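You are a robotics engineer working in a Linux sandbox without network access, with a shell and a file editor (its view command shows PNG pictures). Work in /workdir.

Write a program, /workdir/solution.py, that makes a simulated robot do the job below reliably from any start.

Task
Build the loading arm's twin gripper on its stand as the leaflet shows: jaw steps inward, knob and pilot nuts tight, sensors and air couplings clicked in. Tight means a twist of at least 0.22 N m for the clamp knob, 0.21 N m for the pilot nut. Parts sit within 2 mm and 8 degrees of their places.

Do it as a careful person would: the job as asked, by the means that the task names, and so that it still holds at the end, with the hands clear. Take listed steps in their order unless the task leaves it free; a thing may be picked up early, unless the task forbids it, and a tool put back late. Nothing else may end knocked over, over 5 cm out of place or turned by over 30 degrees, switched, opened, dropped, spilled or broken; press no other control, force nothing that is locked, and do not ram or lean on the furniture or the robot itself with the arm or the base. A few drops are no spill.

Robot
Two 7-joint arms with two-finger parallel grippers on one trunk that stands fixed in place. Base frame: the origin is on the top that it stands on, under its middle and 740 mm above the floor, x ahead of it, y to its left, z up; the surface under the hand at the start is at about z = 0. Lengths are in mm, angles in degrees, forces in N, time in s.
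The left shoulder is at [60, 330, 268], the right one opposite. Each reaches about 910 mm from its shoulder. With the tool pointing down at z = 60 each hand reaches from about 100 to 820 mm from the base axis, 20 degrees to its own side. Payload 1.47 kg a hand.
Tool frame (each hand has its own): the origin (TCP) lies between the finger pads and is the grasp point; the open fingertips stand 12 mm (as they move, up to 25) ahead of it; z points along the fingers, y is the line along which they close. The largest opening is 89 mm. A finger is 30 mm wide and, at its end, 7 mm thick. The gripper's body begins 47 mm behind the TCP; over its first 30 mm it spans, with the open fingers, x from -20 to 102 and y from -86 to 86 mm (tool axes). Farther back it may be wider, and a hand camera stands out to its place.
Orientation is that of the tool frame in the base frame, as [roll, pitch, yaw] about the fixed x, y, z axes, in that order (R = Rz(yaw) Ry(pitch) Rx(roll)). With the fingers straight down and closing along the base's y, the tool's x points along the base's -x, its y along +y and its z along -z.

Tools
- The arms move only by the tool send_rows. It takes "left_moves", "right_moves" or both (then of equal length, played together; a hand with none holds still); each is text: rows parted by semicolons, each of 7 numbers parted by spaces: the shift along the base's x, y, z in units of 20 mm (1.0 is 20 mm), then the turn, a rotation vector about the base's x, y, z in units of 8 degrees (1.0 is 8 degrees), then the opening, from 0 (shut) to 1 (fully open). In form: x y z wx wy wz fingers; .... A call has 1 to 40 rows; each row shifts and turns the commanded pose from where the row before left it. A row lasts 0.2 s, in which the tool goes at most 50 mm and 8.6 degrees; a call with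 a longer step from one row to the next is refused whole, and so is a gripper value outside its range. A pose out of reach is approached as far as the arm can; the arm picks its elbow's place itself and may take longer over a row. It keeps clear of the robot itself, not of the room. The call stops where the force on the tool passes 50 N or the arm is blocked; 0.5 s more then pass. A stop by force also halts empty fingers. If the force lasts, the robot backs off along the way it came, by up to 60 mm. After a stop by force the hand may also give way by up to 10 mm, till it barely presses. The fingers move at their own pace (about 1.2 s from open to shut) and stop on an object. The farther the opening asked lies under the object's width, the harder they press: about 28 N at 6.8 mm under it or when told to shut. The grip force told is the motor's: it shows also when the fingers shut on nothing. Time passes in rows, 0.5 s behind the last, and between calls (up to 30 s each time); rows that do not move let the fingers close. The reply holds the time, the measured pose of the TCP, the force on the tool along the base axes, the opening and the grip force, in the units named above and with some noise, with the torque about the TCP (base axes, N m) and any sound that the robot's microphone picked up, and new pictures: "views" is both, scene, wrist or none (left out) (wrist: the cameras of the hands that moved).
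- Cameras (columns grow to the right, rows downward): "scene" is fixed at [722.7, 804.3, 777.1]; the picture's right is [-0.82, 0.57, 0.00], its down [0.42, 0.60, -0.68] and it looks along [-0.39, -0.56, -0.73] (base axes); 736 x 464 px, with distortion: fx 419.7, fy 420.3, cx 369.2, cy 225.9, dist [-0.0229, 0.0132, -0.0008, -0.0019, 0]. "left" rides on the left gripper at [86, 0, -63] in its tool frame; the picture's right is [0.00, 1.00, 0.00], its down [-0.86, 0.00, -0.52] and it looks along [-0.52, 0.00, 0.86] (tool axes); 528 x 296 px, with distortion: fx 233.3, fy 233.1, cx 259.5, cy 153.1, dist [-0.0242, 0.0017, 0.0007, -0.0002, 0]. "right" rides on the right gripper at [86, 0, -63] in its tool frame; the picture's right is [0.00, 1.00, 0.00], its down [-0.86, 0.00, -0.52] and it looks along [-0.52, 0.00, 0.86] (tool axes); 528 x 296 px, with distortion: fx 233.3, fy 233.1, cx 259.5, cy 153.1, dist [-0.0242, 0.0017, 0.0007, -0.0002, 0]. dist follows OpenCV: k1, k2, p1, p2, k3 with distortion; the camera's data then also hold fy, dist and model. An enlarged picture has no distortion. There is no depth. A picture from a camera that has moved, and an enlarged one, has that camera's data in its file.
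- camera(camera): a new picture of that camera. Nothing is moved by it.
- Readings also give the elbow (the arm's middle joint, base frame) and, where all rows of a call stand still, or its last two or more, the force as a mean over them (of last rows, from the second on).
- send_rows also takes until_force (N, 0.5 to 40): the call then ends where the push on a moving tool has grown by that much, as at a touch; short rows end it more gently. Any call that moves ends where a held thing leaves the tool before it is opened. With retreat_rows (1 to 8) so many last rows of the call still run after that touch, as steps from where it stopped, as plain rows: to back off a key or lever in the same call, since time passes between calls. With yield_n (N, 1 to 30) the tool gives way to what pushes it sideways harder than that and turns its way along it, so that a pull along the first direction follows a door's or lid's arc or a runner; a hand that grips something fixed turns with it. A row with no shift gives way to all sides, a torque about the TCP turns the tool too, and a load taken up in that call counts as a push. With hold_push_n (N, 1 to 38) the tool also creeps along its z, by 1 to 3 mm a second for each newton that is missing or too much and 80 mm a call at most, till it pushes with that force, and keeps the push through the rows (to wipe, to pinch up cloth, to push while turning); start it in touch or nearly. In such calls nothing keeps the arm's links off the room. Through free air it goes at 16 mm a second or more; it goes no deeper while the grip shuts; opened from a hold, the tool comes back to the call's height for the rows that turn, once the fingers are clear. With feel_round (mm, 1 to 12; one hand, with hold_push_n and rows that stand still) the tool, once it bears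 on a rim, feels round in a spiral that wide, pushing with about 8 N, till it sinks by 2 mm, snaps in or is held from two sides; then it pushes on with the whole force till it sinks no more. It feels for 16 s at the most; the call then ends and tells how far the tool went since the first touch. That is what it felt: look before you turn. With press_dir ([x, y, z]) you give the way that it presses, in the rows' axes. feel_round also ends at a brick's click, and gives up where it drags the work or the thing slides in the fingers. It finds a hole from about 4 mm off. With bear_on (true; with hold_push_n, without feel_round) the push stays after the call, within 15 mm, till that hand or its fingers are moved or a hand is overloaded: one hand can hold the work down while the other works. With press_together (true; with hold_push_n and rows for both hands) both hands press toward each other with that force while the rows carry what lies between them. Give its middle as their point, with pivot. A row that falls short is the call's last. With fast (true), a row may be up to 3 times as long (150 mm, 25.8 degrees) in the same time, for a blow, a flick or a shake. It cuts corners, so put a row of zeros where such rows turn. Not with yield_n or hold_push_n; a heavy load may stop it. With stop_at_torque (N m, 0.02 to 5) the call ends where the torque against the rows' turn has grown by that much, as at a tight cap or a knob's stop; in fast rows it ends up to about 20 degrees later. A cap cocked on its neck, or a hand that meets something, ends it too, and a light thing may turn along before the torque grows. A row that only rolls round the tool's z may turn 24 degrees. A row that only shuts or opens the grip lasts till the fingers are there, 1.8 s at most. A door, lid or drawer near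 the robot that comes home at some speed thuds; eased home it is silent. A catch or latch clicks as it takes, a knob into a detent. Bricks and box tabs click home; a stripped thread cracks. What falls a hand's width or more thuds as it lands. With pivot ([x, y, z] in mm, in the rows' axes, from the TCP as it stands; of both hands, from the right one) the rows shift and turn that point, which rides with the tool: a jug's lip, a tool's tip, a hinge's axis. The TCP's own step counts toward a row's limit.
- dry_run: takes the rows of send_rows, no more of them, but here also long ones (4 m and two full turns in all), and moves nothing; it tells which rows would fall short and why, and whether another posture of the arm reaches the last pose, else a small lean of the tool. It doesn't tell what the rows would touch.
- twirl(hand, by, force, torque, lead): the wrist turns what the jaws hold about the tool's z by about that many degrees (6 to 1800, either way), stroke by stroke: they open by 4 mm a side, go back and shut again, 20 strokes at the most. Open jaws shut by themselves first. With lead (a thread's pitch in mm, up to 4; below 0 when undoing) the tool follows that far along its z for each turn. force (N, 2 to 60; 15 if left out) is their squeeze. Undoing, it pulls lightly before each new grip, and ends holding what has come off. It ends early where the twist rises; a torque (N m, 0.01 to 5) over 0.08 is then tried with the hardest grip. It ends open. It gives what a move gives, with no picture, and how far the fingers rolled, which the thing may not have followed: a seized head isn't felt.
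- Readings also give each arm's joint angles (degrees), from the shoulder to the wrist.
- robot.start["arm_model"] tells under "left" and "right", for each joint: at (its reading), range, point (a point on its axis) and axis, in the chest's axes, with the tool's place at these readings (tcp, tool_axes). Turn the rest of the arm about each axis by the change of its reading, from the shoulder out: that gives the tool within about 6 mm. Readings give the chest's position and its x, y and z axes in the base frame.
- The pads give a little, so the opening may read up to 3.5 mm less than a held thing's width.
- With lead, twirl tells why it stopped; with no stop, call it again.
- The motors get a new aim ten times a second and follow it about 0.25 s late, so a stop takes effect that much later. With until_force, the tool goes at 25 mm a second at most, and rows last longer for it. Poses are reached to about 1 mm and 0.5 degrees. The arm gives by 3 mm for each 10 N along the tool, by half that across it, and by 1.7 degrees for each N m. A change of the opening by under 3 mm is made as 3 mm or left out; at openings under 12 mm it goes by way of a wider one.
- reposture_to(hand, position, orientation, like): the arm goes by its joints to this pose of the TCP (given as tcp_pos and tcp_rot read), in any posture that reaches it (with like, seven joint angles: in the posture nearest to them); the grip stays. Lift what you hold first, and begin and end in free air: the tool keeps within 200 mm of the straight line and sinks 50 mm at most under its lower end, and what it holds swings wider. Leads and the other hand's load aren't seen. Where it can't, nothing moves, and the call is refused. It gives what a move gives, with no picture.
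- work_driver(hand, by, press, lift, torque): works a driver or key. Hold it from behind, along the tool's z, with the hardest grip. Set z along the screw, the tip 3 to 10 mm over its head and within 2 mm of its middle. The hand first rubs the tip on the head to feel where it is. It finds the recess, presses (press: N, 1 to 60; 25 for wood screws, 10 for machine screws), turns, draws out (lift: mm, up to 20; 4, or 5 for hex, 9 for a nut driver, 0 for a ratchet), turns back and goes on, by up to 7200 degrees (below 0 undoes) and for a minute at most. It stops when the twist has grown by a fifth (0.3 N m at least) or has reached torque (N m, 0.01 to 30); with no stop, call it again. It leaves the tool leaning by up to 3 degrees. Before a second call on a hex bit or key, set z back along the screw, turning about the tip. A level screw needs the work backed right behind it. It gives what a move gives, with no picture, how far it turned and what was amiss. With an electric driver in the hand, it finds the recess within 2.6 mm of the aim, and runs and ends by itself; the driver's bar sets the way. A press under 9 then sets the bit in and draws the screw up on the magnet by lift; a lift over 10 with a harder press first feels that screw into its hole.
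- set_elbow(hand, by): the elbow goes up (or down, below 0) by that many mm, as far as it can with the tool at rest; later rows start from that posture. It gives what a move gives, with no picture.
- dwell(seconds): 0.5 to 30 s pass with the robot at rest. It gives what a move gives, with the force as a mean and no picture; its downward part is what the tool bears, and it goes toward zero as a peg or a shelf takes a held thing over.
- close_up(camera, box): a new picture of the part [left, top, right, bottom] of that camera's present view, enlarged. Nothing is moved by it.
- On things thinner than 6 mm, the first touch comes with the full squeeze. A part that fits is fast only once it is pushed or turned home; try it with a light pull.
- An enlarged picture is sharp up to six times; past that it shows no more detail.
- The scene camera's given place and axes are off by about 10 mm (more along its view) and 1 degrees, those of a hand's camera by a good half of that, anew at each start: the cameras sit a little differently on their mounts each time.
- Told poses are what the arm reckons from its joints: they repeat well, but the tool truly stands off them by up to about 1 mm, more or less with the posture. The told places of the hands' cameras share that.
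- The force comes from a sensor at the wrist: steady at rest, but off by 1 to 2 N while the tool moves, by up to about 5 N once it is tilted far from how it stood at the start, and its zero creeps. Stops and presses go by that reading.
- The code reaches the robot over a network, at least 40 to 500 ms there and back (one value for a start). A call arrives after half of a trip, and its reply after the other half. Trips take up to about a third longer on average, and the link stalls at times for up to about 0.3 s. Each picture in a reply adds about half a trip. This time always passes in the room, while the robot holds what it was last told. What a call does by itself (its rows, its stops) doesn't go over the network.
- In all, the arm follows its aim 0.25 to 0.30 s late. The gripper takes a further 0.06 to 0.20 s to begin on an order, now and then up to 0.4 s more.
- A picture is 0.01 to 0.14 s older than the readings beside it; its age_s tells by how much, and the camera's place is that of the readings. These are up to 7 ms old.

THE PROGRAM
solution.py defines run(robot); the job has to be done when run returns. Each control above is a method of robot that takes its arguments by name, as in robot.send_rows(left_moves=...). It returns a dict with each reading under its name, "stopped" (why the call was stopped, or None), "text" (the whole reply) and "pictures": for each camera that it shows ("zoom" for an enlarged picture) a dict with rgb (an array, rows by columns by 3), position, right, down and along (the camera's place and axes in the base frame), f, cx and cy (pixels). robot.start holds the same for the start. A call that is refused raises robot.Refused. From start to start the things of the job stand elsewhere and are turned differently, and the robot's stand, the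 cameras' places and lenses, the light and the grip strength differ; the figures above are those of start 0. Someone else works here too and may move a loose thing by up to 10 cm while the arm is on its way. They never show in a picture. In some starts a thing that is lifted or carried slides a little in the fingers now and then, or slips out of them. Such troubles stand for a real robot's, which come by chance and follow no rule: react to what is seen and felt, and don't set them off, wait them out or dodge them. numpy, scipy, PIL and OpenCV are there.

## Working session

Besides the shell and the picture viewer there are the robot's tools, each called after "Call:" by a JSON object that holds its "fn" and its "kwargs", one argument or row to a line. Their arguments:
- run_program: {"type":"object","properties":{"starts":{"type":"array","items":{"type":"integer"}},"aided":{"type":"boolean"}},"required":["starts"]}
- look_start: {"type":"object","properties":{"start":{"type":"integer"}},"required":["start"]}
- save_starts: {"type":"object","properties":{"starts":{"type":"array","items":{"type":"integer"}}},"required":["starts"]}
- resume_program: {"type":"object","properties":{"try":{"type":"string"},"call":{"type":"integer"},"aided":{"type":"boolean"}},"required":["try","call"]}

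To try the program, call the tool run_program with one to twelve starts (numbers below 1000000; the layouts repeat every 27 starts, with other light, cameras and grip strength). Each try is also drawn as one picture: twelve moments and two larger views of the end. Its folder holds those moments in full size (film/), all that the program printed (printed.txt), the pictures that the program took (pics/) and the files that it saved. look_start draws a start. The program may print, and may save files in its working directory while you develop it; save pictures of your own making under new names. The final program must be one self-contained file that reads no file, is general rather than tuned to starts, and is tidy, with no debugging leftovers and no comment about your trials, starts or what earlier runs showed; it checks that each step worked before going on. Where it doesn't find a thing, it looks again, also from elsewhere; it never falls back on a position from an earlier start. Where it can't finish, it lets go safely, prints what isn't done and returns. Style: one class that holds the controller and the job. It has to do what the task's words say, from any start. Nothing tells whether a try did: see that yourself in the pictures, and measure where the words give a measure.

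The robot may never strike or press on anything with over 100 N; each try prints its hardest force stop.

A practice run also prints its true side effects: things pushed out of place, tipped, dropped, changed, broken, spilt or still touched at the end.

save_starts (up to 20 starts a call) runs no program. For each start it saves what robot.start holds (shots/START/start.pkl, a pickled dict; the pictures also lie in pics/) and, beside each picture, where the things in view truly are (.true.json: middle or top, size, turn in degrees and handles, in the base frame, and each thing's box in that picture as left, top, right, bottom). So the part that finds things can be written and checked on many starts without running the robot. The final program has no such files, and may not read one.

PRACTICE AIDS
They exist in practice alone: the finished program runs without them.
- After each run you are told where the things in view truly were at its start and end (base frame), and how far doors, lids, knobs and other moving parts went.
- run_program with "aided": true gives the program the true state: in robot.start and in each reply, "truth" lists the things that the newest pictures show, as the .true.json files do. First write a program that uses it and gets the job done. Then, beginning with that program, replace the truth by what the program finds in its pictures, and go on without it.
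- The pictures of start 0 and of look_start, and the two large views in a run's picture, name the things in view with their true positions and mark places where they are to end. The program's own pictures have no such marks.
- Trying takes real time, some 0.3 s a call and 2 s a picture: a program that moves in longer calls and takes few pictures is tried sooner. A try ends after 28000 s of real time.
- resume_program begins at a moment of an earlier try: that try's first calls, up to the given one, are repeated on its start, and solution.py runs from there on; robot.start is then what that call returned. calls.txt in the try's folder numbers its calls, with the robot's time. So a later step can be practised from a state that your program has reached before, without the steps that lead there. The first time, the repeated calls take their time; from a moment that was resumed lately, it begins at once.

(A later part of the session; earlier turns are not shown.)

Call:
{"fn": "run_program", "kwargs": {
  "starts": [54,57,58,59,61,65,66,68,69,70,71,72],
  "aided": true
}}

```text
start 54: the program ran to its end; ended at 2197 s after 693 calls; force stops 0; side effects: none; picture: runs/020_start54/film.png
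truly, at the start (base frame, mm): carrier bar middle [445.0, 119.0, 55.0], turned 43.0 degrees; gripper body middle [392.0, 383.0, 18.0], turned 23.0 degrees; wedge piston middle [705.0, 358.0, 23.0], turned -174.0 degrees; jaw cover middle [640.0, 296.0, 12.0], turned 132.0 degrees; stepped jaw middle [241.0, 255.0, 15.0], turned -127.0 degrees; stepped jaw middle [366.0, -135.0, 15.0], turned -35.0 degrees; stepped jaw middle [323.0, -251.0, 15.0], turned -180.0 degrees; gripper body middle [318.0, 303.0, 18.0], turned -87.0 degrees; wedge piston middle [516.0, 381.0, 23.0], turned 125.0 degrees; jaw cover middle [583.0, 548.0, 12.0], turned 61.0 degrees; stepped jaw middle [197.0, 216.0, 15.0], turned 92.0 degrees; stepped jaw middle [314.0, -170.0, 15.0], turned -127.0 degrees; clamp knob middle [100.0, -204.0, 16.0], turned 79.0 degrees; jaw sensor middle [327.0, -73.0, 7.0], turned -145.0 degrees; air coupling middle [165.0, 294.0, 8.0], turned -151.0 degrees; pilot nut middle [164.0, -5.0, 11.0], turned 159.0 degrees
truly, at the end (base frame, mm): carrier bar middle [368.0, 198.0, 71.0], turned -135.0 degrees; gripper body middle [429.0, 260.0, 58.0], turned -15.0 degrees; wedge piston middle [308.0, 138.0, 75.0], turned 158.0 degrees; jaw cover middle [429.0, 257.0, 88.0], turned 102.0 degrees; stepped jaw middle [315.0, 162.0, 81.0], turned 75.0 degrees; stepped jaw middle [404.0, 251.0, 81.0], turned -165.0 degrees; stepped jaw middle [435.0, 282.0, 81.0], turned 75.0 degrees; gripper body middle [309.0, 140.0, 58.0], turned -15.0 degrees; wedge piston middle [428.0, 258.0, 75.0], turned 97.0 degrees; jaw cover middle [309.0, 137.0, 88.0], turned 60.0 degrees; stepped jaw middle [326.0, 120.0, 81.0], turned -45.0 degrees; stepped jaw middle [284.0, 131.0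, 81.0], turned -165.0 degrees; stepped jaw middle [446.0, 240.0, 81.0], turned -44.0 degrees; clamp knob middle [368.0, 198.0, 56.0], turned -162.0 degrees; pilot nut middle [308.0, 138.0, 111.0], turned 25.0 degrees; jaw sensor middle [482.0, 290.0, 52.0], turned -12.0 degrees
212 Setback: the jaw has slid in the fingers.
693 The twin gripper is built.
built 20 () t 2197.1 real 4036 cpu 302 MB 209

start 57: the program ran to its end; ended at 2061 s after 710 calls; force stops 0; side effects: none; picture: runs/020_start57/film.png
truly, at the start (base frame, mm): carrier bar middle [467.0, -170.0, 55.0], turned -45.0 degrees; gripper body middle [199.0, -365.0, 18.0], turned 107.0 degrees; wedge piston middle [306.0, 25.0, 23.0], turned 37.0 degrees; jaw cover middle [230.0, 44.0, 12.0], turned -101.0 degrees; stepped jaw middle [626.0, -226.0, 15.0], turned -71.0 degrees; stepped jaw middle [757.0, -359.0, 15.0], turned 25.0 degrees; stepped jaw middle [538.0, -374.0, 15.0], turned -177.0 degrees; gripper body middle [156.0, -210.0, 18.0], turned 43.0 degrees; wedge piston middle [202.0, -119.0, 23.0], turned -140.0 degrees; jaw cover middle [201.0, 134.0, 12.0], turned -5.0 degrees; stepped jaw middle [423.0, -209.0, 15.0], turned 83.0 degrees; stepped jaw middle [355.0, -533.0, 15.0], turned -25.0 degrees; stepped jaw middle [837.0, -184.0, 15.0], turned -179.0 degrees; clamp knob middle [804.0, -495.0, 16.0], turned 23.0 degrees; pilot nut middle [313.0, -398.0, 11.0], turned 177.0 degrees; jaw sensor middle [443.0, -476.0, 7.0], turned 170.0 degrees
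truly, at the end (base frame, mm): carrier bar middle [368.0, -269.0, 71.0], turned -45.0 degrees; gripper body middle [309.0, -211.0, 58.0], turned -165.0 degrees; jaw cover middle [309.0, -209.0, 88.0], turned -147.0 degrees; stepped jaw middle [315.0, -233.0, 81.0], turned -75.0 degrees; stepped jaw middle [446.0, -311.0, 81.0], turned 45.0 degrees; stepped jaw middle [284.0, -202.0, 81.0], turned 165.0 degrees; gripper body middle [430.0, -327.0, 58.0], turned -45.0 degrees; jaw cover middle [429.0, -329.0, 88.0], turned -2.0 degrees; stepped jaw middle [326.0, -191.0, 81.0], turned 45.0 degrees; stepped jaw middle [435.0, -353.0, 81.0], turned -74.0 degrees; stepped jaw middle [404.0, -323.0, 81.0], turned 166.0 degrees; clamp knob middle [368.0, -269.0, 56.0], turned 158.0 degrees; pilot nut middle [308.0, -209.0, 111.0], turned -2.0 degrees; jaw sensor middle [275.0, -155.0, 52.0], turned 57.0 degrees; air coupling middle [461.0, -382.0, 49.0], turned -10.0 degrees; pilot nut middle [428.0, -329.0, 111.0], turned 63.0 degrees
180 Setback: the body slipped out of the fingers.
213 Setback: the body slipped out of the fingers.
317 Setback: the jaw slipped out of the fingers.
710 The twin gripper is built.
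built 20 () t 2061.0 real 3948 cpu 418 MB 216

start 58: the program ran to its end; ended at 1699 s after 532 calls; force stops 0; side effects: none; picture: runs/020_start58/film.png
truly, at the start (base frame, mm): carrier bar middle [533.0, 83.0, 50.0], turned -134.0 degrees; gripper body middle [504.0, 385.0, 18.0], turned 47.0 degrees; wedge piston middle [523.0, 524.0, 23.0], turned 39.0 degrees; jaw cover middle [601.0, 277.0, 12.0], turned 138.0 degrees; stepped jaw middle [392.0, 125.0, 15.0], turned 118.0 degrees; stepped jaw middle [150.0, 231.0, 15.0], turned 70.0 degrees; stepped jaw middle [384.0, -243.0, 15.0], turned 84.0 degrees; gripper body middle [319.0, 319.0, 18.0], turned 45.0 degrees; wedge piston middle [409.0, 359.0, 23.0], turned 127.0 degrees; jaw cover middle [759.0, 211.0, 12.0], turned -104.0 degrees; stepped jaw middle [490.0, 217.0, 15.0], turned 72.0 degrees; stepped jaw middle [117.0, -93.0, 15.0], turned 42.0 degrees; stepped jaw middle [347.0, -44.0, 15.0], turned -37.0 degrees; clamp knob middle [352.0, -178.0, 16.0], turned -102.0 degrees; pilot nut middle [272.0, -126.0, 11.0], turned 150.0 degrees; jaw sensor middle [134.0, 171.0, 7.0], turned 142.0 degrees
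truly, at the end (base frame, mm): carrier bar middle [368.0, 198.0, 71.0], turned -135.0 degrees; gripper body middle [305.0, 137.0, 58.0], turned 106.0 degrees; wedge piston middle [308.0, 138.0, 75.0], turned 9.0 degrees; jaw cover middle [429.0, 258.0, 88.0], turned 108.0 degrees; stepped jaw middle [435.0, 282.0, 81.0], turned 74.0 degrees; stepped jaw middle [284.0, 131.0, 81.0], turned -165.0 degrees; stepped jaw middle [405.0, 252.0, 81.0], turned -165.0 degrees; gripper body middle [429.0, 261.0, 58.0], turned -15.0 degrees; wedge piston middle [429.0, 258.0, 75.0], turned 97.0 degrees; jaw cover middle [309.0, 138.0, 88.0], turned -104.0 degrees; stepped jaw middle [314.0, 162.0, 81.0], turned 75.0 degrees; stepped jaw middle [326.0, 120.0, 81.0], turned -45.0 degrees; stepped jaw middle [446.0, 240.0, 81.0], turned -45.0 degrees; clamp knob middle [368.0, 198.0, 56.0], turned 90.0 degrees; pilot nut middle [308.0, 138.0, 111.0], turned -99.0 degrees; jaw sensor middle [275.0, 84.0, 52.0], turned -57.0 degrees
532 The twin gripper is built.
built 20 () t 1698.7 real 3349 cpu 193 MB 212

start 59: the program ran to its end; ended at 2126 s after 720 calls; force stops 1, the hardest at 53 N; side effects: none; picture: runs/020_start59/film.png
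truly, at the start (base frame, mm): carrier bar middle [467.0, 170.0, 55.0], turned -135.0 degrees; gripper body middle [521.0, 390.0, 18.0], turned 144.0 degrees; wedge piston middle [683.0, 445.0, 23.0], turned 175.0 degrees; jaw cover middle [682.0, 323.0, 12.0], turned -109.0 degrees; stepped jaw middle [171.0, -1.0, 15.0], turned -49.0 degrees; stepped jaw middle [218.0, 301.0, 15.0], turned 153.0 degrees; stepped jaw middle [289.0, 53.0, 15.0], turned -48.0 degrees; gripper body middle [324.0, 425.0, 18.0], turned 87.0 degrees; wedge piston middle [591.0, 519.0, 23.0], turned -5.0 degrees; jaw cover middle [781.0, 265.0, 12.0], turned -29.0 degrees; stepped jaw middle [455.0, 233.0, 15.0], turned -140.0 degrees; stepped jaw middle [196.0, 345.0, 15.0], turned -18.0 degrees; stepped jaw middle [37.0, -73.0, 15.0], turned 165.0 degrees; clamp knob middle [325.0, 127.0, 16.0], turned 105.0 degrees; pilot nut middle [142.0, 279.0, 11.0], turned -20.0 degrees; jaw sensor middle [268.0, 367.0, 7.0], turned -129.0 degrees
truly, at the end (base frame, mm): carrier bar middle [368.0, 268.0, 71.0], turned -135.0 degrees; gripper body middle [425.0, 328.0, 58.0], turned 105.0 degrees; wedge piston middle [428.0, 329.0, 75.0], turned -140.0 degrees; jaw cover middle [428.0, 329.0, 88.0], turned -139.0 degrees; stepped jaw middle [434.0, 353.0, 81.0], turned 75.0 degrees; stepped jaw middle [283.0, 201.0, 81.0], turned -165.0 degrees; stepped jaw middle [403.0, 323.0, 81.0], turned -166.0 degrees; gripper body middle [305.0, 207.0, 58.0], turned 106.0 degrees; wedge piston middle [308.0, 208.0, 75.0], turned -36.0 degrees; jaw cover middle [308.0, 208.0, 88.0], turned 30.0 degrees; stepped jaw middle [445.0, 311.0, 81.0], turned -44.0 degrees; stepped jaw middle [314.0, 233.0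, 81.0], turned 76.0 degrees; stepped jaw middle [325.0, 190.0, 81.0], turned -45.0 degrees; clamp knob middle [368.0, 269.0, 56.0], turned -84.0 degrees; pilot nut middle [308.0, 208.0, 111.0], turned -146.0 degrees; jaw sensor middle [481.0, 361.0, 52.0], turned -11.0 degrees
493 Setback: the fingers do not get round the nut as planned.
577 Setback: the coupling does not click in.
720 The twin gripper is built.
built 20 () t 2125.6 real 4192 cpu 424 MB 247

start 61: the program ran to its end; ended at 2473 s after 831 calls; force stops 0; side effects: none; picture: runs/020_start61/film.png
truly, at the start (base frame, mm): carrier bar middle [467.0, -170.0, 55.0], turned -45.0 degrees; gripper body middle [176.0, -232.0, 18.0], turned -90.0 degrees; wedge piston middle [47.0, -102.0, 23.0], turned -73.0 degrees; jaw cover middle [280.0, 23.0, 12.0], turned -174.0 degrees; stepped jaw middle [729.0, -226.0, 15.0], turned -117.0 degrees; stepped jaw middle [256.0, -499.0, 15.0], turned 104.0 degrees; stepped jaw middle [552.0, -372.0, 15.0], turned 121.0 degrees; gripper body middle [367.0, -383.0, 18.0], turned -20.0 degrees; wedge piston middle [186.0, -20.0, 23.0], turned 124.0 degrees; jaw cover middle [175.0, 136.0, 12.0], turned 20.0 degrees; stepped jaw middle [548.0, -478.0, 15.0], turned -71.0 degrees; stepped jaw middle [648.0, -267.0, 15.0], turned 140.0 degrees; stepped jaw middle [349.0, -494.0, 15.0], turned 164.0 degrees; clamp knob middle [802.0, -271.0, 16.0], turned 76.0 degrees; pilot nut middle [616.0, -545.0, 11.0], turned 127.0 degrees; jaw sensor middle [764.0, -369.0, 7.0], turned -32.0 degrees
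truly, at the end (base frame, mm): carrier bar middle [368.0, -269.0, 71.0], turned -45.0 degrees; gripper body middle [426.0, -328.0, 58.0], turned 75.0 degrees; jaw cover middle [308.0, -208.0, 88.0], turned 95.0 degrees; stepped jaw middle [435.0, -352.0, 81.0], turned -75.0 degrees; stepped jaw middle [315.0, -232.0, 81.0], turned -75.0 degrees; stepped jaw middle [446.0, -311.0, 81.0], turned 45.0 degrees; gripper body middle [310.0, -207.0, 58.0], turned -45.0 degrees; jaw cover middle [429.0, -328.0, 88.0], turned 29.0 degrees; stepped jaw middle [326.0, -191.0, 81.0], turned 45.0 degrees; stepped jaw middle [404.0, -322.0, 81.0], turned 166.0 degrees; stepped jaw middle [284.0, -202.0, 81.0], turned 165.0 degrees; clamp knob middle [368.0, -269.0, 56.0], turned -144.0 degrees; pilot nut middle [308.0, -209.0, 111.0], turned -30.0 degrees; jaw sensor middle [482.0, -361.0, 52.0], turned 11.0 degrees; air coupling middle [255.0, -177.0, 49.0], turned 168.0 degrees; pilot nut middle [428.0, -329.0, 111.0], turned 56.0 degrees
206 Setback: the piston slipped out of the fingers.
245 Setback: the piston has slid in the fingers.
248 Setback: the piston slipped out of the fingers.
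303 Setback: the piston slipped out of the fingers.
384 Setback: the jaw slipped out of the fingers.
489 Setback: the jaw slipped out of the fingers.
616 Setback: the fingers do not get round the nut as planned.
648 Setback: the nut slipped out of the fingers.
831 The twin gripper is built.
built 20 () t 2473.1 real 4382 cpu 435 MB 226

start 65: the program ran to its end; ended at 2095 s after 649 calls; force stops 0; side effects: none; picture: runs/020_start65/film.png
truly, at the start (base frame, mm): carrier bar middle [467.0, 99.0, 55.0], turned -135.0 degrees; gripper body middle [599.0, 373.0, 18.0], turned 104.0 degrees; wedge piston middle [441.0, 555.0, 23.0], turned -128.0 degrees; jaw cover middle [826.0, 255.0, 12.0], turned 97.0 degrees; stepped jaw middle [169.0, -67.0, 15.0], turned -144.0 degrees; stepped jaw middle [225.0, 27.0, 15.0], turned -77.0 degrees; stepped jaw middle [68.0, 229.0, 15.0], turned -30.0 degrees; gripper body middle [747.0, 443.0, 18.0], turned 78.0 degrees; wedge piston middle [300.0, 394.0, 23.0], turned 152.0 degrees; jaw cover middle [444.0, 453.0, 12.0], turned -12.0 degrees; stepped jaw middle [221.0, 328.0, 15.0], turned -46.0 degrees; stepped jaw middle [260.0, 1.0, 15.0], turned 87.0 degrees; stepped jaw middle [274.0, -149.0, 15.0], turned 50.0 degrees; clamp knob middle [330.0, 56.0, 16.0], turned -14.0 degrees; pilot nut middle [329.0, -135.0, 11.0], turned 35.0 degrees; jaw sensor middle [190.0, 183.0, 7.0], turned 15.0 degrees
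truly, at the end (base frame, mm): carrier bar middle [368.0, 198.0, 71.0], turned -135.0 degrees; gripper body middle [426.0, 257.0, 58.0], turned 105.0 degrees; wedge piston middle [308.0, 138.0, 75.0], turned -154.0 degrees; jaw cover middle [308.0, 138.0, 88.0], turned -37.0 degrees; stepped jaw middle [446.0, 239.0, 81.0], turned -45.0 degrees; stepped jaw middle [325.0, 120.0, 81.0], turned -44.0 degrees; stepped jaw middle [284.0, 131.0, 81.0], turned -165.0 degrees; gripper body middle [308.0, 140.0, 58.0], turned -14.0 degrees; jaw cover middle [429.0, 257.0, 88.0], turned -41.0 degrees; stepped jaw middle [313.0, 162.0, 81.0], turned 75.0 degrees; stepped jaw middle [404.0, 251.0, 81.0], turned -165.0 degrees; stepped jaw middle [435.0, 281.0, 81.0], turned 75.0 degrees; clamp knob middle [368.0, 198.0, 56.0], turned 157.0 degrees; pilot nut middle [428.0, 258.0, 111.0], turned -136.0 degrees; jaw sensor middle [482.0, 290.0, 52.0], turned -12.0 degrees; air coupling middle [461.0, 311.0, 49.0], turned 15.0 degrees
649 The twin gripper is built.
built 20 () t 2094.7 real 4063 cpu 261 MB 207

start 66: the program ran to its end; ended at 1887 s after 611 calls; force stops 0; side effects: none; picture: runs/020_start66/film.png
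truly, at the start (base frame, mm): carrier bar middle [502.0, 134.0, 55.0], turned -135.0 degrees; gripper body middle [804.0, 422.0, 18.0], turned 12.0 degrees; wedge piston middle [337.0, 417.0, 23.0], turned 77.0 degrees; jaw cover middle [724.0, 481.0, 12.0], turned -173.0 degrees; stepped jaw middle [200.0, -162.0, 15.0], turned 62.0 degrees; stepped jaw middle [342.0, -15.0, 15.0], turned -172.0 degrees; stepped jaw middle [390.0, 116.0, 15.0], turned 120.0 degrees; gripper body middle [720.0, 345.0, 18.0], turned 2.0 degrees; wedge piston middle [440.0, 387.0, 23.0], turned 131.0 degrees; jaw cover middle [625.0, 385.0, 12.0], turned -107.0 degrees; stepped jaw middle [388.0, 342.0, 15.0], turned 30.0 degrees; stepped jaw middle [210.0, 335.0, 15.0], turned -80.0 degrees; stepped jaw middle [280.0, 245.0, 15.0], turned 140.0 degrees; clamp knob middle [432.0, -181.0, 16.0], turned 141.0 degrees; pilot nut middle [317.0, 277.0, 11.0], turned -152.0 degrees; jaw sensor middle [347.0, 76.0, 7.0], turned -60.0 degrees
truly, at the end (base frame, mm): carrier bar middle [403.0, 233.0, 71.0], turned -135.0 degrees; gripper body middle [344.0, 175.0, 58.0], turned -15.0 degrees; wedge piston middle [344.0, 173.0, 75.0], turned 40.0 degrees; jaw cover middle [344.0, 172.0, 88.0], turned -174.0 degrees; stepped jaw middle [440.0, 287.0, 81.0], turned -166.0 degrees; stepped jaw middle [350.0, 197.0, 81.0], turned 74.0 degrees; stepped jaw middle [470.0, 317.0, 81.0], turned 75.0 degrees; gripper body middle [464.0, 296.0, 58.0], turned -15.0 degrees; wedge piston middle [464.0, 293.0, 75.0], turned 113.0 degrees; jaw cover middle [464.0, 293.0, 88.0], turned -122.0 degrees; stepped jaw middle [482.0, 275.0, 81.0], turned -45.0 degrees; stepped jaw middle [319.0, 167.0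, 81.0], turned -164.0 degrees; stepped jaw middle [361.0, 155.0, 81.0], turned -44.0 degrees; clamp knob middle [403.0, 233.0, 56.0], turned 56.0 degrees; pilot nut middle [343.0, 173.0, 111.0], turned -25.0 degrees; jaw sensor middle [517.0, 326.0, 52.0], turned 11.0 degrees
611 The twin gripper is built.
built 20 () t 1886.6 real 3693 cpu 251 MB 216

start 68: the program ran to its end; ended at 2789 s after 1023 calls; force stops 0; side effects: none; picture: runs/020_start68/film.png
truly, at the start (base frame, mm): carrier bar middle [467.0, -170.0, 55.0], turned -45.0 degrees; gripper body middle [222.0, -276.0, 18.0], turned 47.0 degrees; wedge piston middle [356.0, 73.0, 23.0], turned -149.0 degrees; jaw cover middle [166.0, 58.0, 12.0], turned 125.0 degrees; stepped jaw middle [646.0, -300.0, 15.0], turned -96.0 degrees; stepped jaw middle [262.0, -457.0, 15.0], turned -169.0 degrees; stepped jaw middle [792.0, -433.0, 15.0], turned 72.0 degrees; gripper body middle [67.0, -160.0, 18.0], turned 10.0 degrees; wedge piston middle [381.0, 4.0, 23.0], turned 39.0 degrees; jaw cover middle [209.0, -73.0, 12.0], turned -28.0 degrees; stepped jaw middle [333.0, -145.0, 15.0], turned -10.0 degrees; stepped jaw middle [220.0, -399.0, 15.0], turned 101.0 degrees; stepped jaw middle [626.0, -230.0, 15.0], turned 92.0 degrees; clamp knob middle [756.0, -350.0, 16.0], turned -162.0 degrees; pilot nut middle [484.0, -99.0, 11.0], turned 29.0 degrees; jaw sensor middle [545.0, -453.0, 7.0], turned 52.0 degrees
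truly, at the end (base frame, mm): carrier bar middle [368.0, -269.0, 71.0], turned -45.0 degrees; gripper body middle [426.0, -328.0, 58.0], turned 75.0 degrees; wedge piston middle [308.0, -209.0, 75.0], turned 173.0 degrees; jaw cover middle [429.0, -329.0, 88.0], turned 124.0 degrees; stepped jaw middle [325.0, -191.0, 81.0], turned 46.0 degrees; stepped jaw middle [283.0, -203.0, 81.0], turned 166.0 degrees; stepped jaw middle [435.0, -353.0, 81.0], turned -74.0 degrees; gripper body middle [309.0, -207.0, 58.0], turned -44.0 degrees; wedge piston middle [429.0, -329.0, 75.0], turned 24.0 degrees; jaw cover middle [308.0, -209.0, 88.0], turned -132.0 degrees; stepped jaw middle [446.0, -311.0, 81.0], turned 45.0 degrees; stepped jaw middle [404.0, -323.0, 81.0], turned 165.0 degrees; stepped jaw middle [314.0, -233.0, 81.0], turned -75.0 degrees; clamp knob middle [368.0, -269.0, 56.0], turned 16.0 degrees; pilot nut middle [308.0, -209.0, 111.0], turned -169.0 degrees; jaw sensor middle [275.0, -155.0, 52.0], turned 35.0 degrees
195 Setback: the piston slipped out of the fingers.
235 Setback: the piston slipped out of the fingers.
304 Setback: the jaw has slid in the fingers.
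308 Setback: the jaw slipped out of the fingers.
416 Setback: the fingers do not get round the jaw as planned.
485 Setback: the jaw slipped out of the fingers.
626 Setback: the cover slipped out of the fingers.
915 Setback: the fingers do not get round the sensor as planned.
953 Setback: the sensor slipped out of the fingers.
1023 The twin gripper is built.
built 20 () t 2788.4 real 4678 cpu 496 MB 253

start 69: the program ran to its end; ended at 3004 s after 1093 calls; force stops 1, the hardest at 54 N; side effects: none; picture: runs/020_start69/film.png
truly, at the start (base frame, mm): carrier bar middle [467.0, -170.0, 55.0], turned -45.0 degrees; gripper body middle [71.0, -150.0, 18.0], turned 14.0 degrees; wedge piston middle [178.0, -67.0, 23.0], turned 35.0 degrees; jaw cover middle [291.0, 69.0, 12.0], turned -115.0 degrees; stepped jaw middle [637.0, -495.0, 15.0], turned -88.0 degrees; stepped jaw middle [506.0, -458.0, 15.0], turned -118.0 degrees; stepped jaw middle [708.0, -351.0, 15.0], turned -63.0 degrees; gripper body middle [183.0, -255.0, 18.0], turned -50.0 degrees; wedge piston middle [219.0, 81.0, 23.0], turned -148.0 degrees; jaw cover middle [259.0, -88.0, 12.0], turned -149.0 degrees; stepped jaw middle [294.0, -512.0, 15.0], turned -176.0 degrees; stepped jaw middle [447.0, -438.0, 15.0], turned -136.0 degrees; stepped jaw middle [548.0, -379.0, 15.0], turned -66.0 degrees; clamp knob middle [731.0, -297.0, 16.0], turned -57.0 degrees; pilot nut middle [357.0, -460.0, 11.0], turned 134.0 degrees; jaw sensor middle [472.0, -83.0, 7.0], turned -140.0 degrees
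truly, at the end (base frame, mm): carrier bar middle [368.0, -269.0, 71.0], turned -45.0 degrees; gripper body middle [430.0, -327.0, 58.0], turned -45.0 degrees; jaw cover middle [429.0, -329.0, 88.0], turned -150.0 degrees; stepped jaw middle [435.0, -353.0, 81.0], turned -75.0 degrees; stepped jaw middle [404.0, -322.0, 81.0], turned 165.0 degrees; stepped jaw middle [446.0, -311.0, 81.0], turned 45.0 degrees; gripper body middle [310.0, -207.0, 58.0], turned -44.0 degrees; wedge piston middle [429.0, -329.0, 75.0], turned -173.0 degrees; jaw cover middle [309.0, -209.0, 88.0], turned -178.0 degrees; stepped jaw middle [315.0, -233.0, 81.0], turned -75.0 degrees; stepped jaw middle [284.0, -203.0, 81.0], turned 165.0 degrees; stepped jaw middle [325.0, -191.0, 81.0], turned 45.0 degrees; clamp knob middle [368.0, -269.0, 56.0], turned 130.0 degrees; pilot nut middle [428.0, -329.0, 111.0], turned -32.0 degrees; jaw sensor middle [482.0, -361.0, 52.0], turned 168.0 degrees; air coupling middle [460.0, -382.0, 49.0], turned -80.0 degrees
117 Setback: the knob slipped out of the fingers.
240 Setback: the body slipped out of the fingers.
484 Setback: the cover slipped out of the fingers.
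558 Setback: the nut slipped out of the fingers.
691 Setback: the coupling does not click in.
695 Setback: the coupling slipped out of the fingers.
729 Setback: the coupling cannot be brought over its seat.
749 Setback: the coupling has slid in the fingers.
753 Setback: the coupling cannot be set down as planned.
839 Setback: the coupling does not find its socket.
854 Setback: the coupling slipped out of the fingers.
1093 The twin gripper is built.
built 20 () t 3004.3 real 5429 cpu 569 MB 245

start 70: the program ran to its end; ended at 1785 s after 580 calls; force stops 1, the hardest at 51 N; side effects: none; picture: runs/020_start70/film.png
truly, at the start (base frame, mm): carrier bar middle [502.0, 134.0, 55.0], turned -135.0 degrees; gripper body middle [460.0, 518.0, 18.0], turned -86.0 degrees; wedge piston middle [762.0, 317.0, 23.0], turned 179.0 degrees; jaw cover middle [579.0, 393.0, 12.0], turned -68.0 degrees; stepped jaw middle [369.0, -169.0, 15.0], turned 34.0 degrees; stepped jaw middle [296.0, -187.0, 15.0], turned 28.0 degrees; stepped jaw middle [93.0, 192.0, 15.0], turned 30.0 degrees; gripper body middle [754.0, 451.0, 18.0], turned 41.0 degrees; wedge piston middle [672.0, 420.0, 23.0], turned -64.0 degrees; jaw cover middle [655.0, 487.0, 12.0], turned -62.0 degrees; stepped jaw middle [496.0, 214.0, 15.0], turned 83.0 degrees; stepped jaw middle [236.0, -186.0, 15.0], turned 80.0 degrees; stepped jaw middle [281.0, 38.0, 15.0], turned -68.0 degrees; clamp knob middle [87.0, -210.0, 16.0], turned -158.0 degrees; pilot nut middle [215.0, 164.0, 11.0], turned -91.0 degrees; jaw sensor middle [273.0, -125.0, 7.0], turned -110.0 degrees
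truly, at the end (base frame, mm): carrier bar middle [403.0, 233.0, 71.0], turned -135.0 degrees; gripper body middle [465.0, 292.0, 58.0], turned -135.0 degrees; wedge piston middle [343.0, 173.0, 75.0], turned 150.0 degrees; jaw cover middle [464.0, 293.0, 88.0], turned -97.0 degrees; stepped jaw middle [469.0, 318.0, 81.0], turned 74.0 degrees; stepped jaw middle [361.0, 155.0, 81.0], turned -45.0 degrees; stepped jaw middle [319.0, 167.0, 81.0], turned -165.0 degrees; gripper body middle [341.0, 173.0, 58.0], turned 105.0 degrees; wedge piston middle [463.0, 294.0, 75.0], turned -78.0 degrees; jaw cover middle [344.0, 173.0, 88.0], turned -60.0 degrees; stepped jaw middle [481.0, 276.0, 81.0], turned -45.0 degrees; stepped jaw middle [439.0, 287.0, 81.0], turned -164.0 degrees; stepped jaw middle [350.0, 197.0, 81.0], turned 76.0 degrees; clamp knob middle [403.0, 233.0, 56.0], turned -35.0 degrees; pilot nut middle [463.0, 294.0, 111.0], turned 122.0 degrees; jaw sensor middle [517.0, 326.0, 52.0], turned -11.0 degrees
452 Setback: the coupling does not click in.
580 The twin gripper is built.
built 20 () t 1785.3 real 3552 cpu 241 MB 208

start 71: the program ran to its end; ended at 1778 s after 580 calls; force stops 1, the hardest at 52 N; side effects: none; picture: runs/020_start71/film.png
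truly, at the start (base frame, mm): carrier bar middle [467.0, 170.0, 55.0], turned -135.0 degrees; gripper body middle [508.0, 678.0, 18.0], turned 47.0 degrees; wedge piston middle [420.0, 618.0, 23.0], turned 81.0 degrees; jaw cover middle [632.0, 427.0, 12.0], turned 134.0 degrees; stepped jaw middle [430.0, 217.0, 15.0], turned 126.0 degrees; stepped jaw middle [157.0, 88.0, 15.0], turned -175.0 degrees; stepped jaw middle [330.0, -54.0, 15.0], turned -73.0 degrees; gripper body middle [351.0, 455.0, 18.0], turned 176.0 degrees; wedge piston middle [592.0, 467.0, 23.0], turned 152.0 degrees; jaw cover middle [752.0, 439.0, 12.0], turned -130.0 degrees; stepped jaw middle [218.0, 258.0, 15.0], turned -118.0 degrees; stepped jaw middle [329.0, 113.0, 15.0], turned 55.0 degrees; clamp knob middle [149.0, 5.0, 16.0], turned -29.0 degrees; pilot nut middle [363.0, 162.0, 11.0], turned -172.0 degrees; jaw sensor middle [82.0, 104.0, 7.0], turned -139.0 degrees; air coupling middle [172.0, 219.0, 8.0], turned -173.0 degrees
truly, at the end (base frame, mm): carrier bar middle [368.0, 268.0, 71.0], turned -135.0 degrees; gripper body middle [309.0, 211.0, 58.0], turned -15.0 degrees; wedge piston middle [308.0, 208.0, 75.0], turned 49.0 degrees; jaw cover middle [429.0, 329.0, 88.0], turned 104.0 degrees; stepped jaw middle [435.0, 353.0, 81.0], turned 75.0 degrees; stepped jaw middle [314.0, 232.0, 81.0], turned 75.0 degrees; stepped jaw middle [446.0, 311.0, 81.0], turned -45.0 degrees; gripper body middle [430.0, 327.0, 58.0], turned -135.0 degrees; wedge piston middle [428.0, 329.0, 75.0], turned -158.0 degrees; jaw cover middle [308.0, 208.0, 88.0], turned -129.0 degrees; stepped jaw middle [284.0, 202.0, 81.0], turned -165.0 degrees; stepped jaw middle [404.0, 322.0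, 81.0], turned -165.0 degrees; stepped jaw middle [326.0, 190.0, 81.0], turned -45.0 degrees; clamp knob middle [368.0, 269.0, 56.0], turned -132.0 degrees; pilot nut middle [428.0, 328.0, 111.0], turned 45.0 degrees; jaw sensor middle [275.0, 155.0, 52.0], turned -30.0 degrees
580 The twin gripper is built.
built 20 () t 1777.8 real 3716 cpu 233 MB 213

start 72: the program ran to its end; ended at 2566 s after 1039 calls; force stops 0; side effects: none; picture: runs/020_start72/film.png
truly, at the start (base frame, mm): carrier bar middle [483.0, 226.0, 55.0], turned -150.0 degrees; gripper body middle [751.0, 289.0, 18.0], turned 146.0 degrees; wedge piston middle [289.0, 460.0, 23.0], turned -113.0 degrees; jaw cover middle [455.0, 614.0, 12.0], turned 120.0 degrees; stepped jaw middle [290.0, 338.0, 15.0], turned 73.0 degrees; stepped jaw middle [320.0, 98.0, 15.0], turned 152.0 degrees; stepped jaw middle [328.0, 42.0, 15.0], turned 150.0 degrees; gripper body middle [618.0, 604.0, 18.0], turned 45.0 degrees; wedge piston middle [393.0, 392.0, 23.0], turned 24.0 degrees; jaw cover middle [694.0, 493.0, 12.0], turned 126.0 degrees; stepped jaw middle [294.0, -6.0, 15.0], turned 154.0 degrees; stepped jaw middle [449.0, 41.0, 15.0], turned -145.0 degrees; clamp knob middle [186.0, 361.0, 16.0], turned -76.0 degrees; pilot nut middle [270.0, -57.0, 11.0], turned 127.0 degrees; jaw sensor middle [170.0, 191.0, 7.0], turned 147.0 degrees; air coupling middle [251.0, -160.0, 8.0], turned -31.0 degrees
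truly, at the end (base frame, mm): carrier bar middle [368.0, 269.0, 71.0], turned -135.0 degrees; gripper body middle [425.0, 329.0, 58.0], turned 105.0 degrees; wedge piston middle [428.0, 329.0, 75.0], turned -128.0 degrees; jaw cover middle [428.0, 329.0, 88.0], turned 91.0 degrees; stepped jaw middle [434.0, 354.0, 81.0], turned 75.0 degrees; stepped jaw middle [445.0, 312.0, 81.0], turned -45.0 degrees; stepped jaw middle [326.0, 191.0, 81.0], turned -45.0 degrees; gripper body middle [306.0, 208.0, 58.0], turned 105.0 degrees; wedge piston middle [308.0, 208.0, 75.0], turned -8.0 degrees; jaw cover middle [309.0, 208.0, 88.0], turned 124.0 degrees; stepped jaw middle [315.0, 232.0, 81.0], turned 75.0 degrees; stepped jaw middle [404.0, 323.0, 81.0], turned -164.0 degrees; stepped jaw middle [284.0, 202.0, 81.0], turned -165.0 degrees; clamp knob middle [368.0, 269.0, 56.0], turned 59.0 degrees; pilot nut middle [308.0, 208.0, 111.0], turned -21.0 degrees; jaw sensor middle [276.0, 154.0, 52.0], turned -61.0 degrees
388 Setback: the jaw has slid in the fingers.
407 Setback: the jaw has slid in the fingers.
535 Setback: the jaw has slid in the fingers.
930 Setback: the sensor slipped out of the fingers.
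989 Setback: the sensor slipped out of the fingers.
1039 The twin gripper is built.
built 20 () t 2565.9 real 4691 cpu 515 MB 396
```

```bash
cd /workdir; ls; wc -l src/*.py solution.py
```

```text
build.py
cal0.npy
dev
kin0.py
lay.py
lib.py
meas1.py
meas2.py
meas3.py
mk.sh
mont.py
ortho.py
pics
py
runs
shots
solution.py
src
src_012
src_015
src_019
src_020
start0
t.py
t2.py
v
   233 src/a_geometry.py
   161 src/b_models.py
   211 src/c_arm.py
   121 src/d_vision.py
   452 src/e_detect.py
   198 src/f_plan.py
   941 src/m_controller.py
  2452 solution.py
  4769 total
```

```bash
cd /workdir; ls runs | grep 020; ls runs/020_start54 | head -20; cat dev/lg.sh; cat dev/ev.py
```

```text
020_start54
020_start57
020_start58
020_start59
020_start61
020_start65
020_start66
020_start68
020_start69
020_start70
020_start71
020_start72
calls.txt
film
film.png
log.txt
pics
printed.txt
solution.py
state135.pk
state151.pk
state169.pk
state185.pk
state201.pk
state219.pk
state237.pk
state264.pk
state285.pk
state320.pk
state353.pk
state385.pk
state401.pk
#!/bin/bash
# lg.sh RUN from to [all]
awk -v a=$2 -v b=$3 '$1>=a && $1<=b' /workdir/runs/$1/log.txt | { if [ -z "$4" ]; then grep -v '^[0-9]* [0-9]*  \. ' ; else cat; fi; } | sed 's/send_ //; s/, / /g; s/  */ /g' | cut -c1-${W:-200}
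import sys,re,glob
for run in sorted(glob.glob('runs/%s*'%sys.argv[1]),key=lambda r:int(r.split('start')[1])):
    out=[];cur=None;last=None
    for l in open(run+'/log.txt'):
        w=l.split()
        if len(w)<3 or not w[0].isdigit(): continue
        if w[2]=='STEP':
            if w[3]!=last: cur=[];out.append((w[0],w[4],cur))
            last=w[3]
        elif cur is not None:
            c={'DROP':'|D','SEARCH':'s' if w[2]=='SEARCH' and int(w[4])<300 else 'S','STUDY':'y','DRAG':'R','REGAIN':'G' if 'True' in l else '','GRASP':'m' if 'move' in l else 'g','INSPECT':'?' if 'None' in l else '','NOWAY':'n','FAIL':'FAIL','CAL':'C'}.get(w[2],'')
            if w[2]=='PRINT' and 'practice' not in l and 'Setback' in l: c='|L' if 'slipped' in l else '!'
            cur.append(c)
    print(run[5:],' '.join('%s@%s:%s'%(k,n,''.join(c)) for n,k,c in out if ''.join(c) not in('g','mg','sg')))
```

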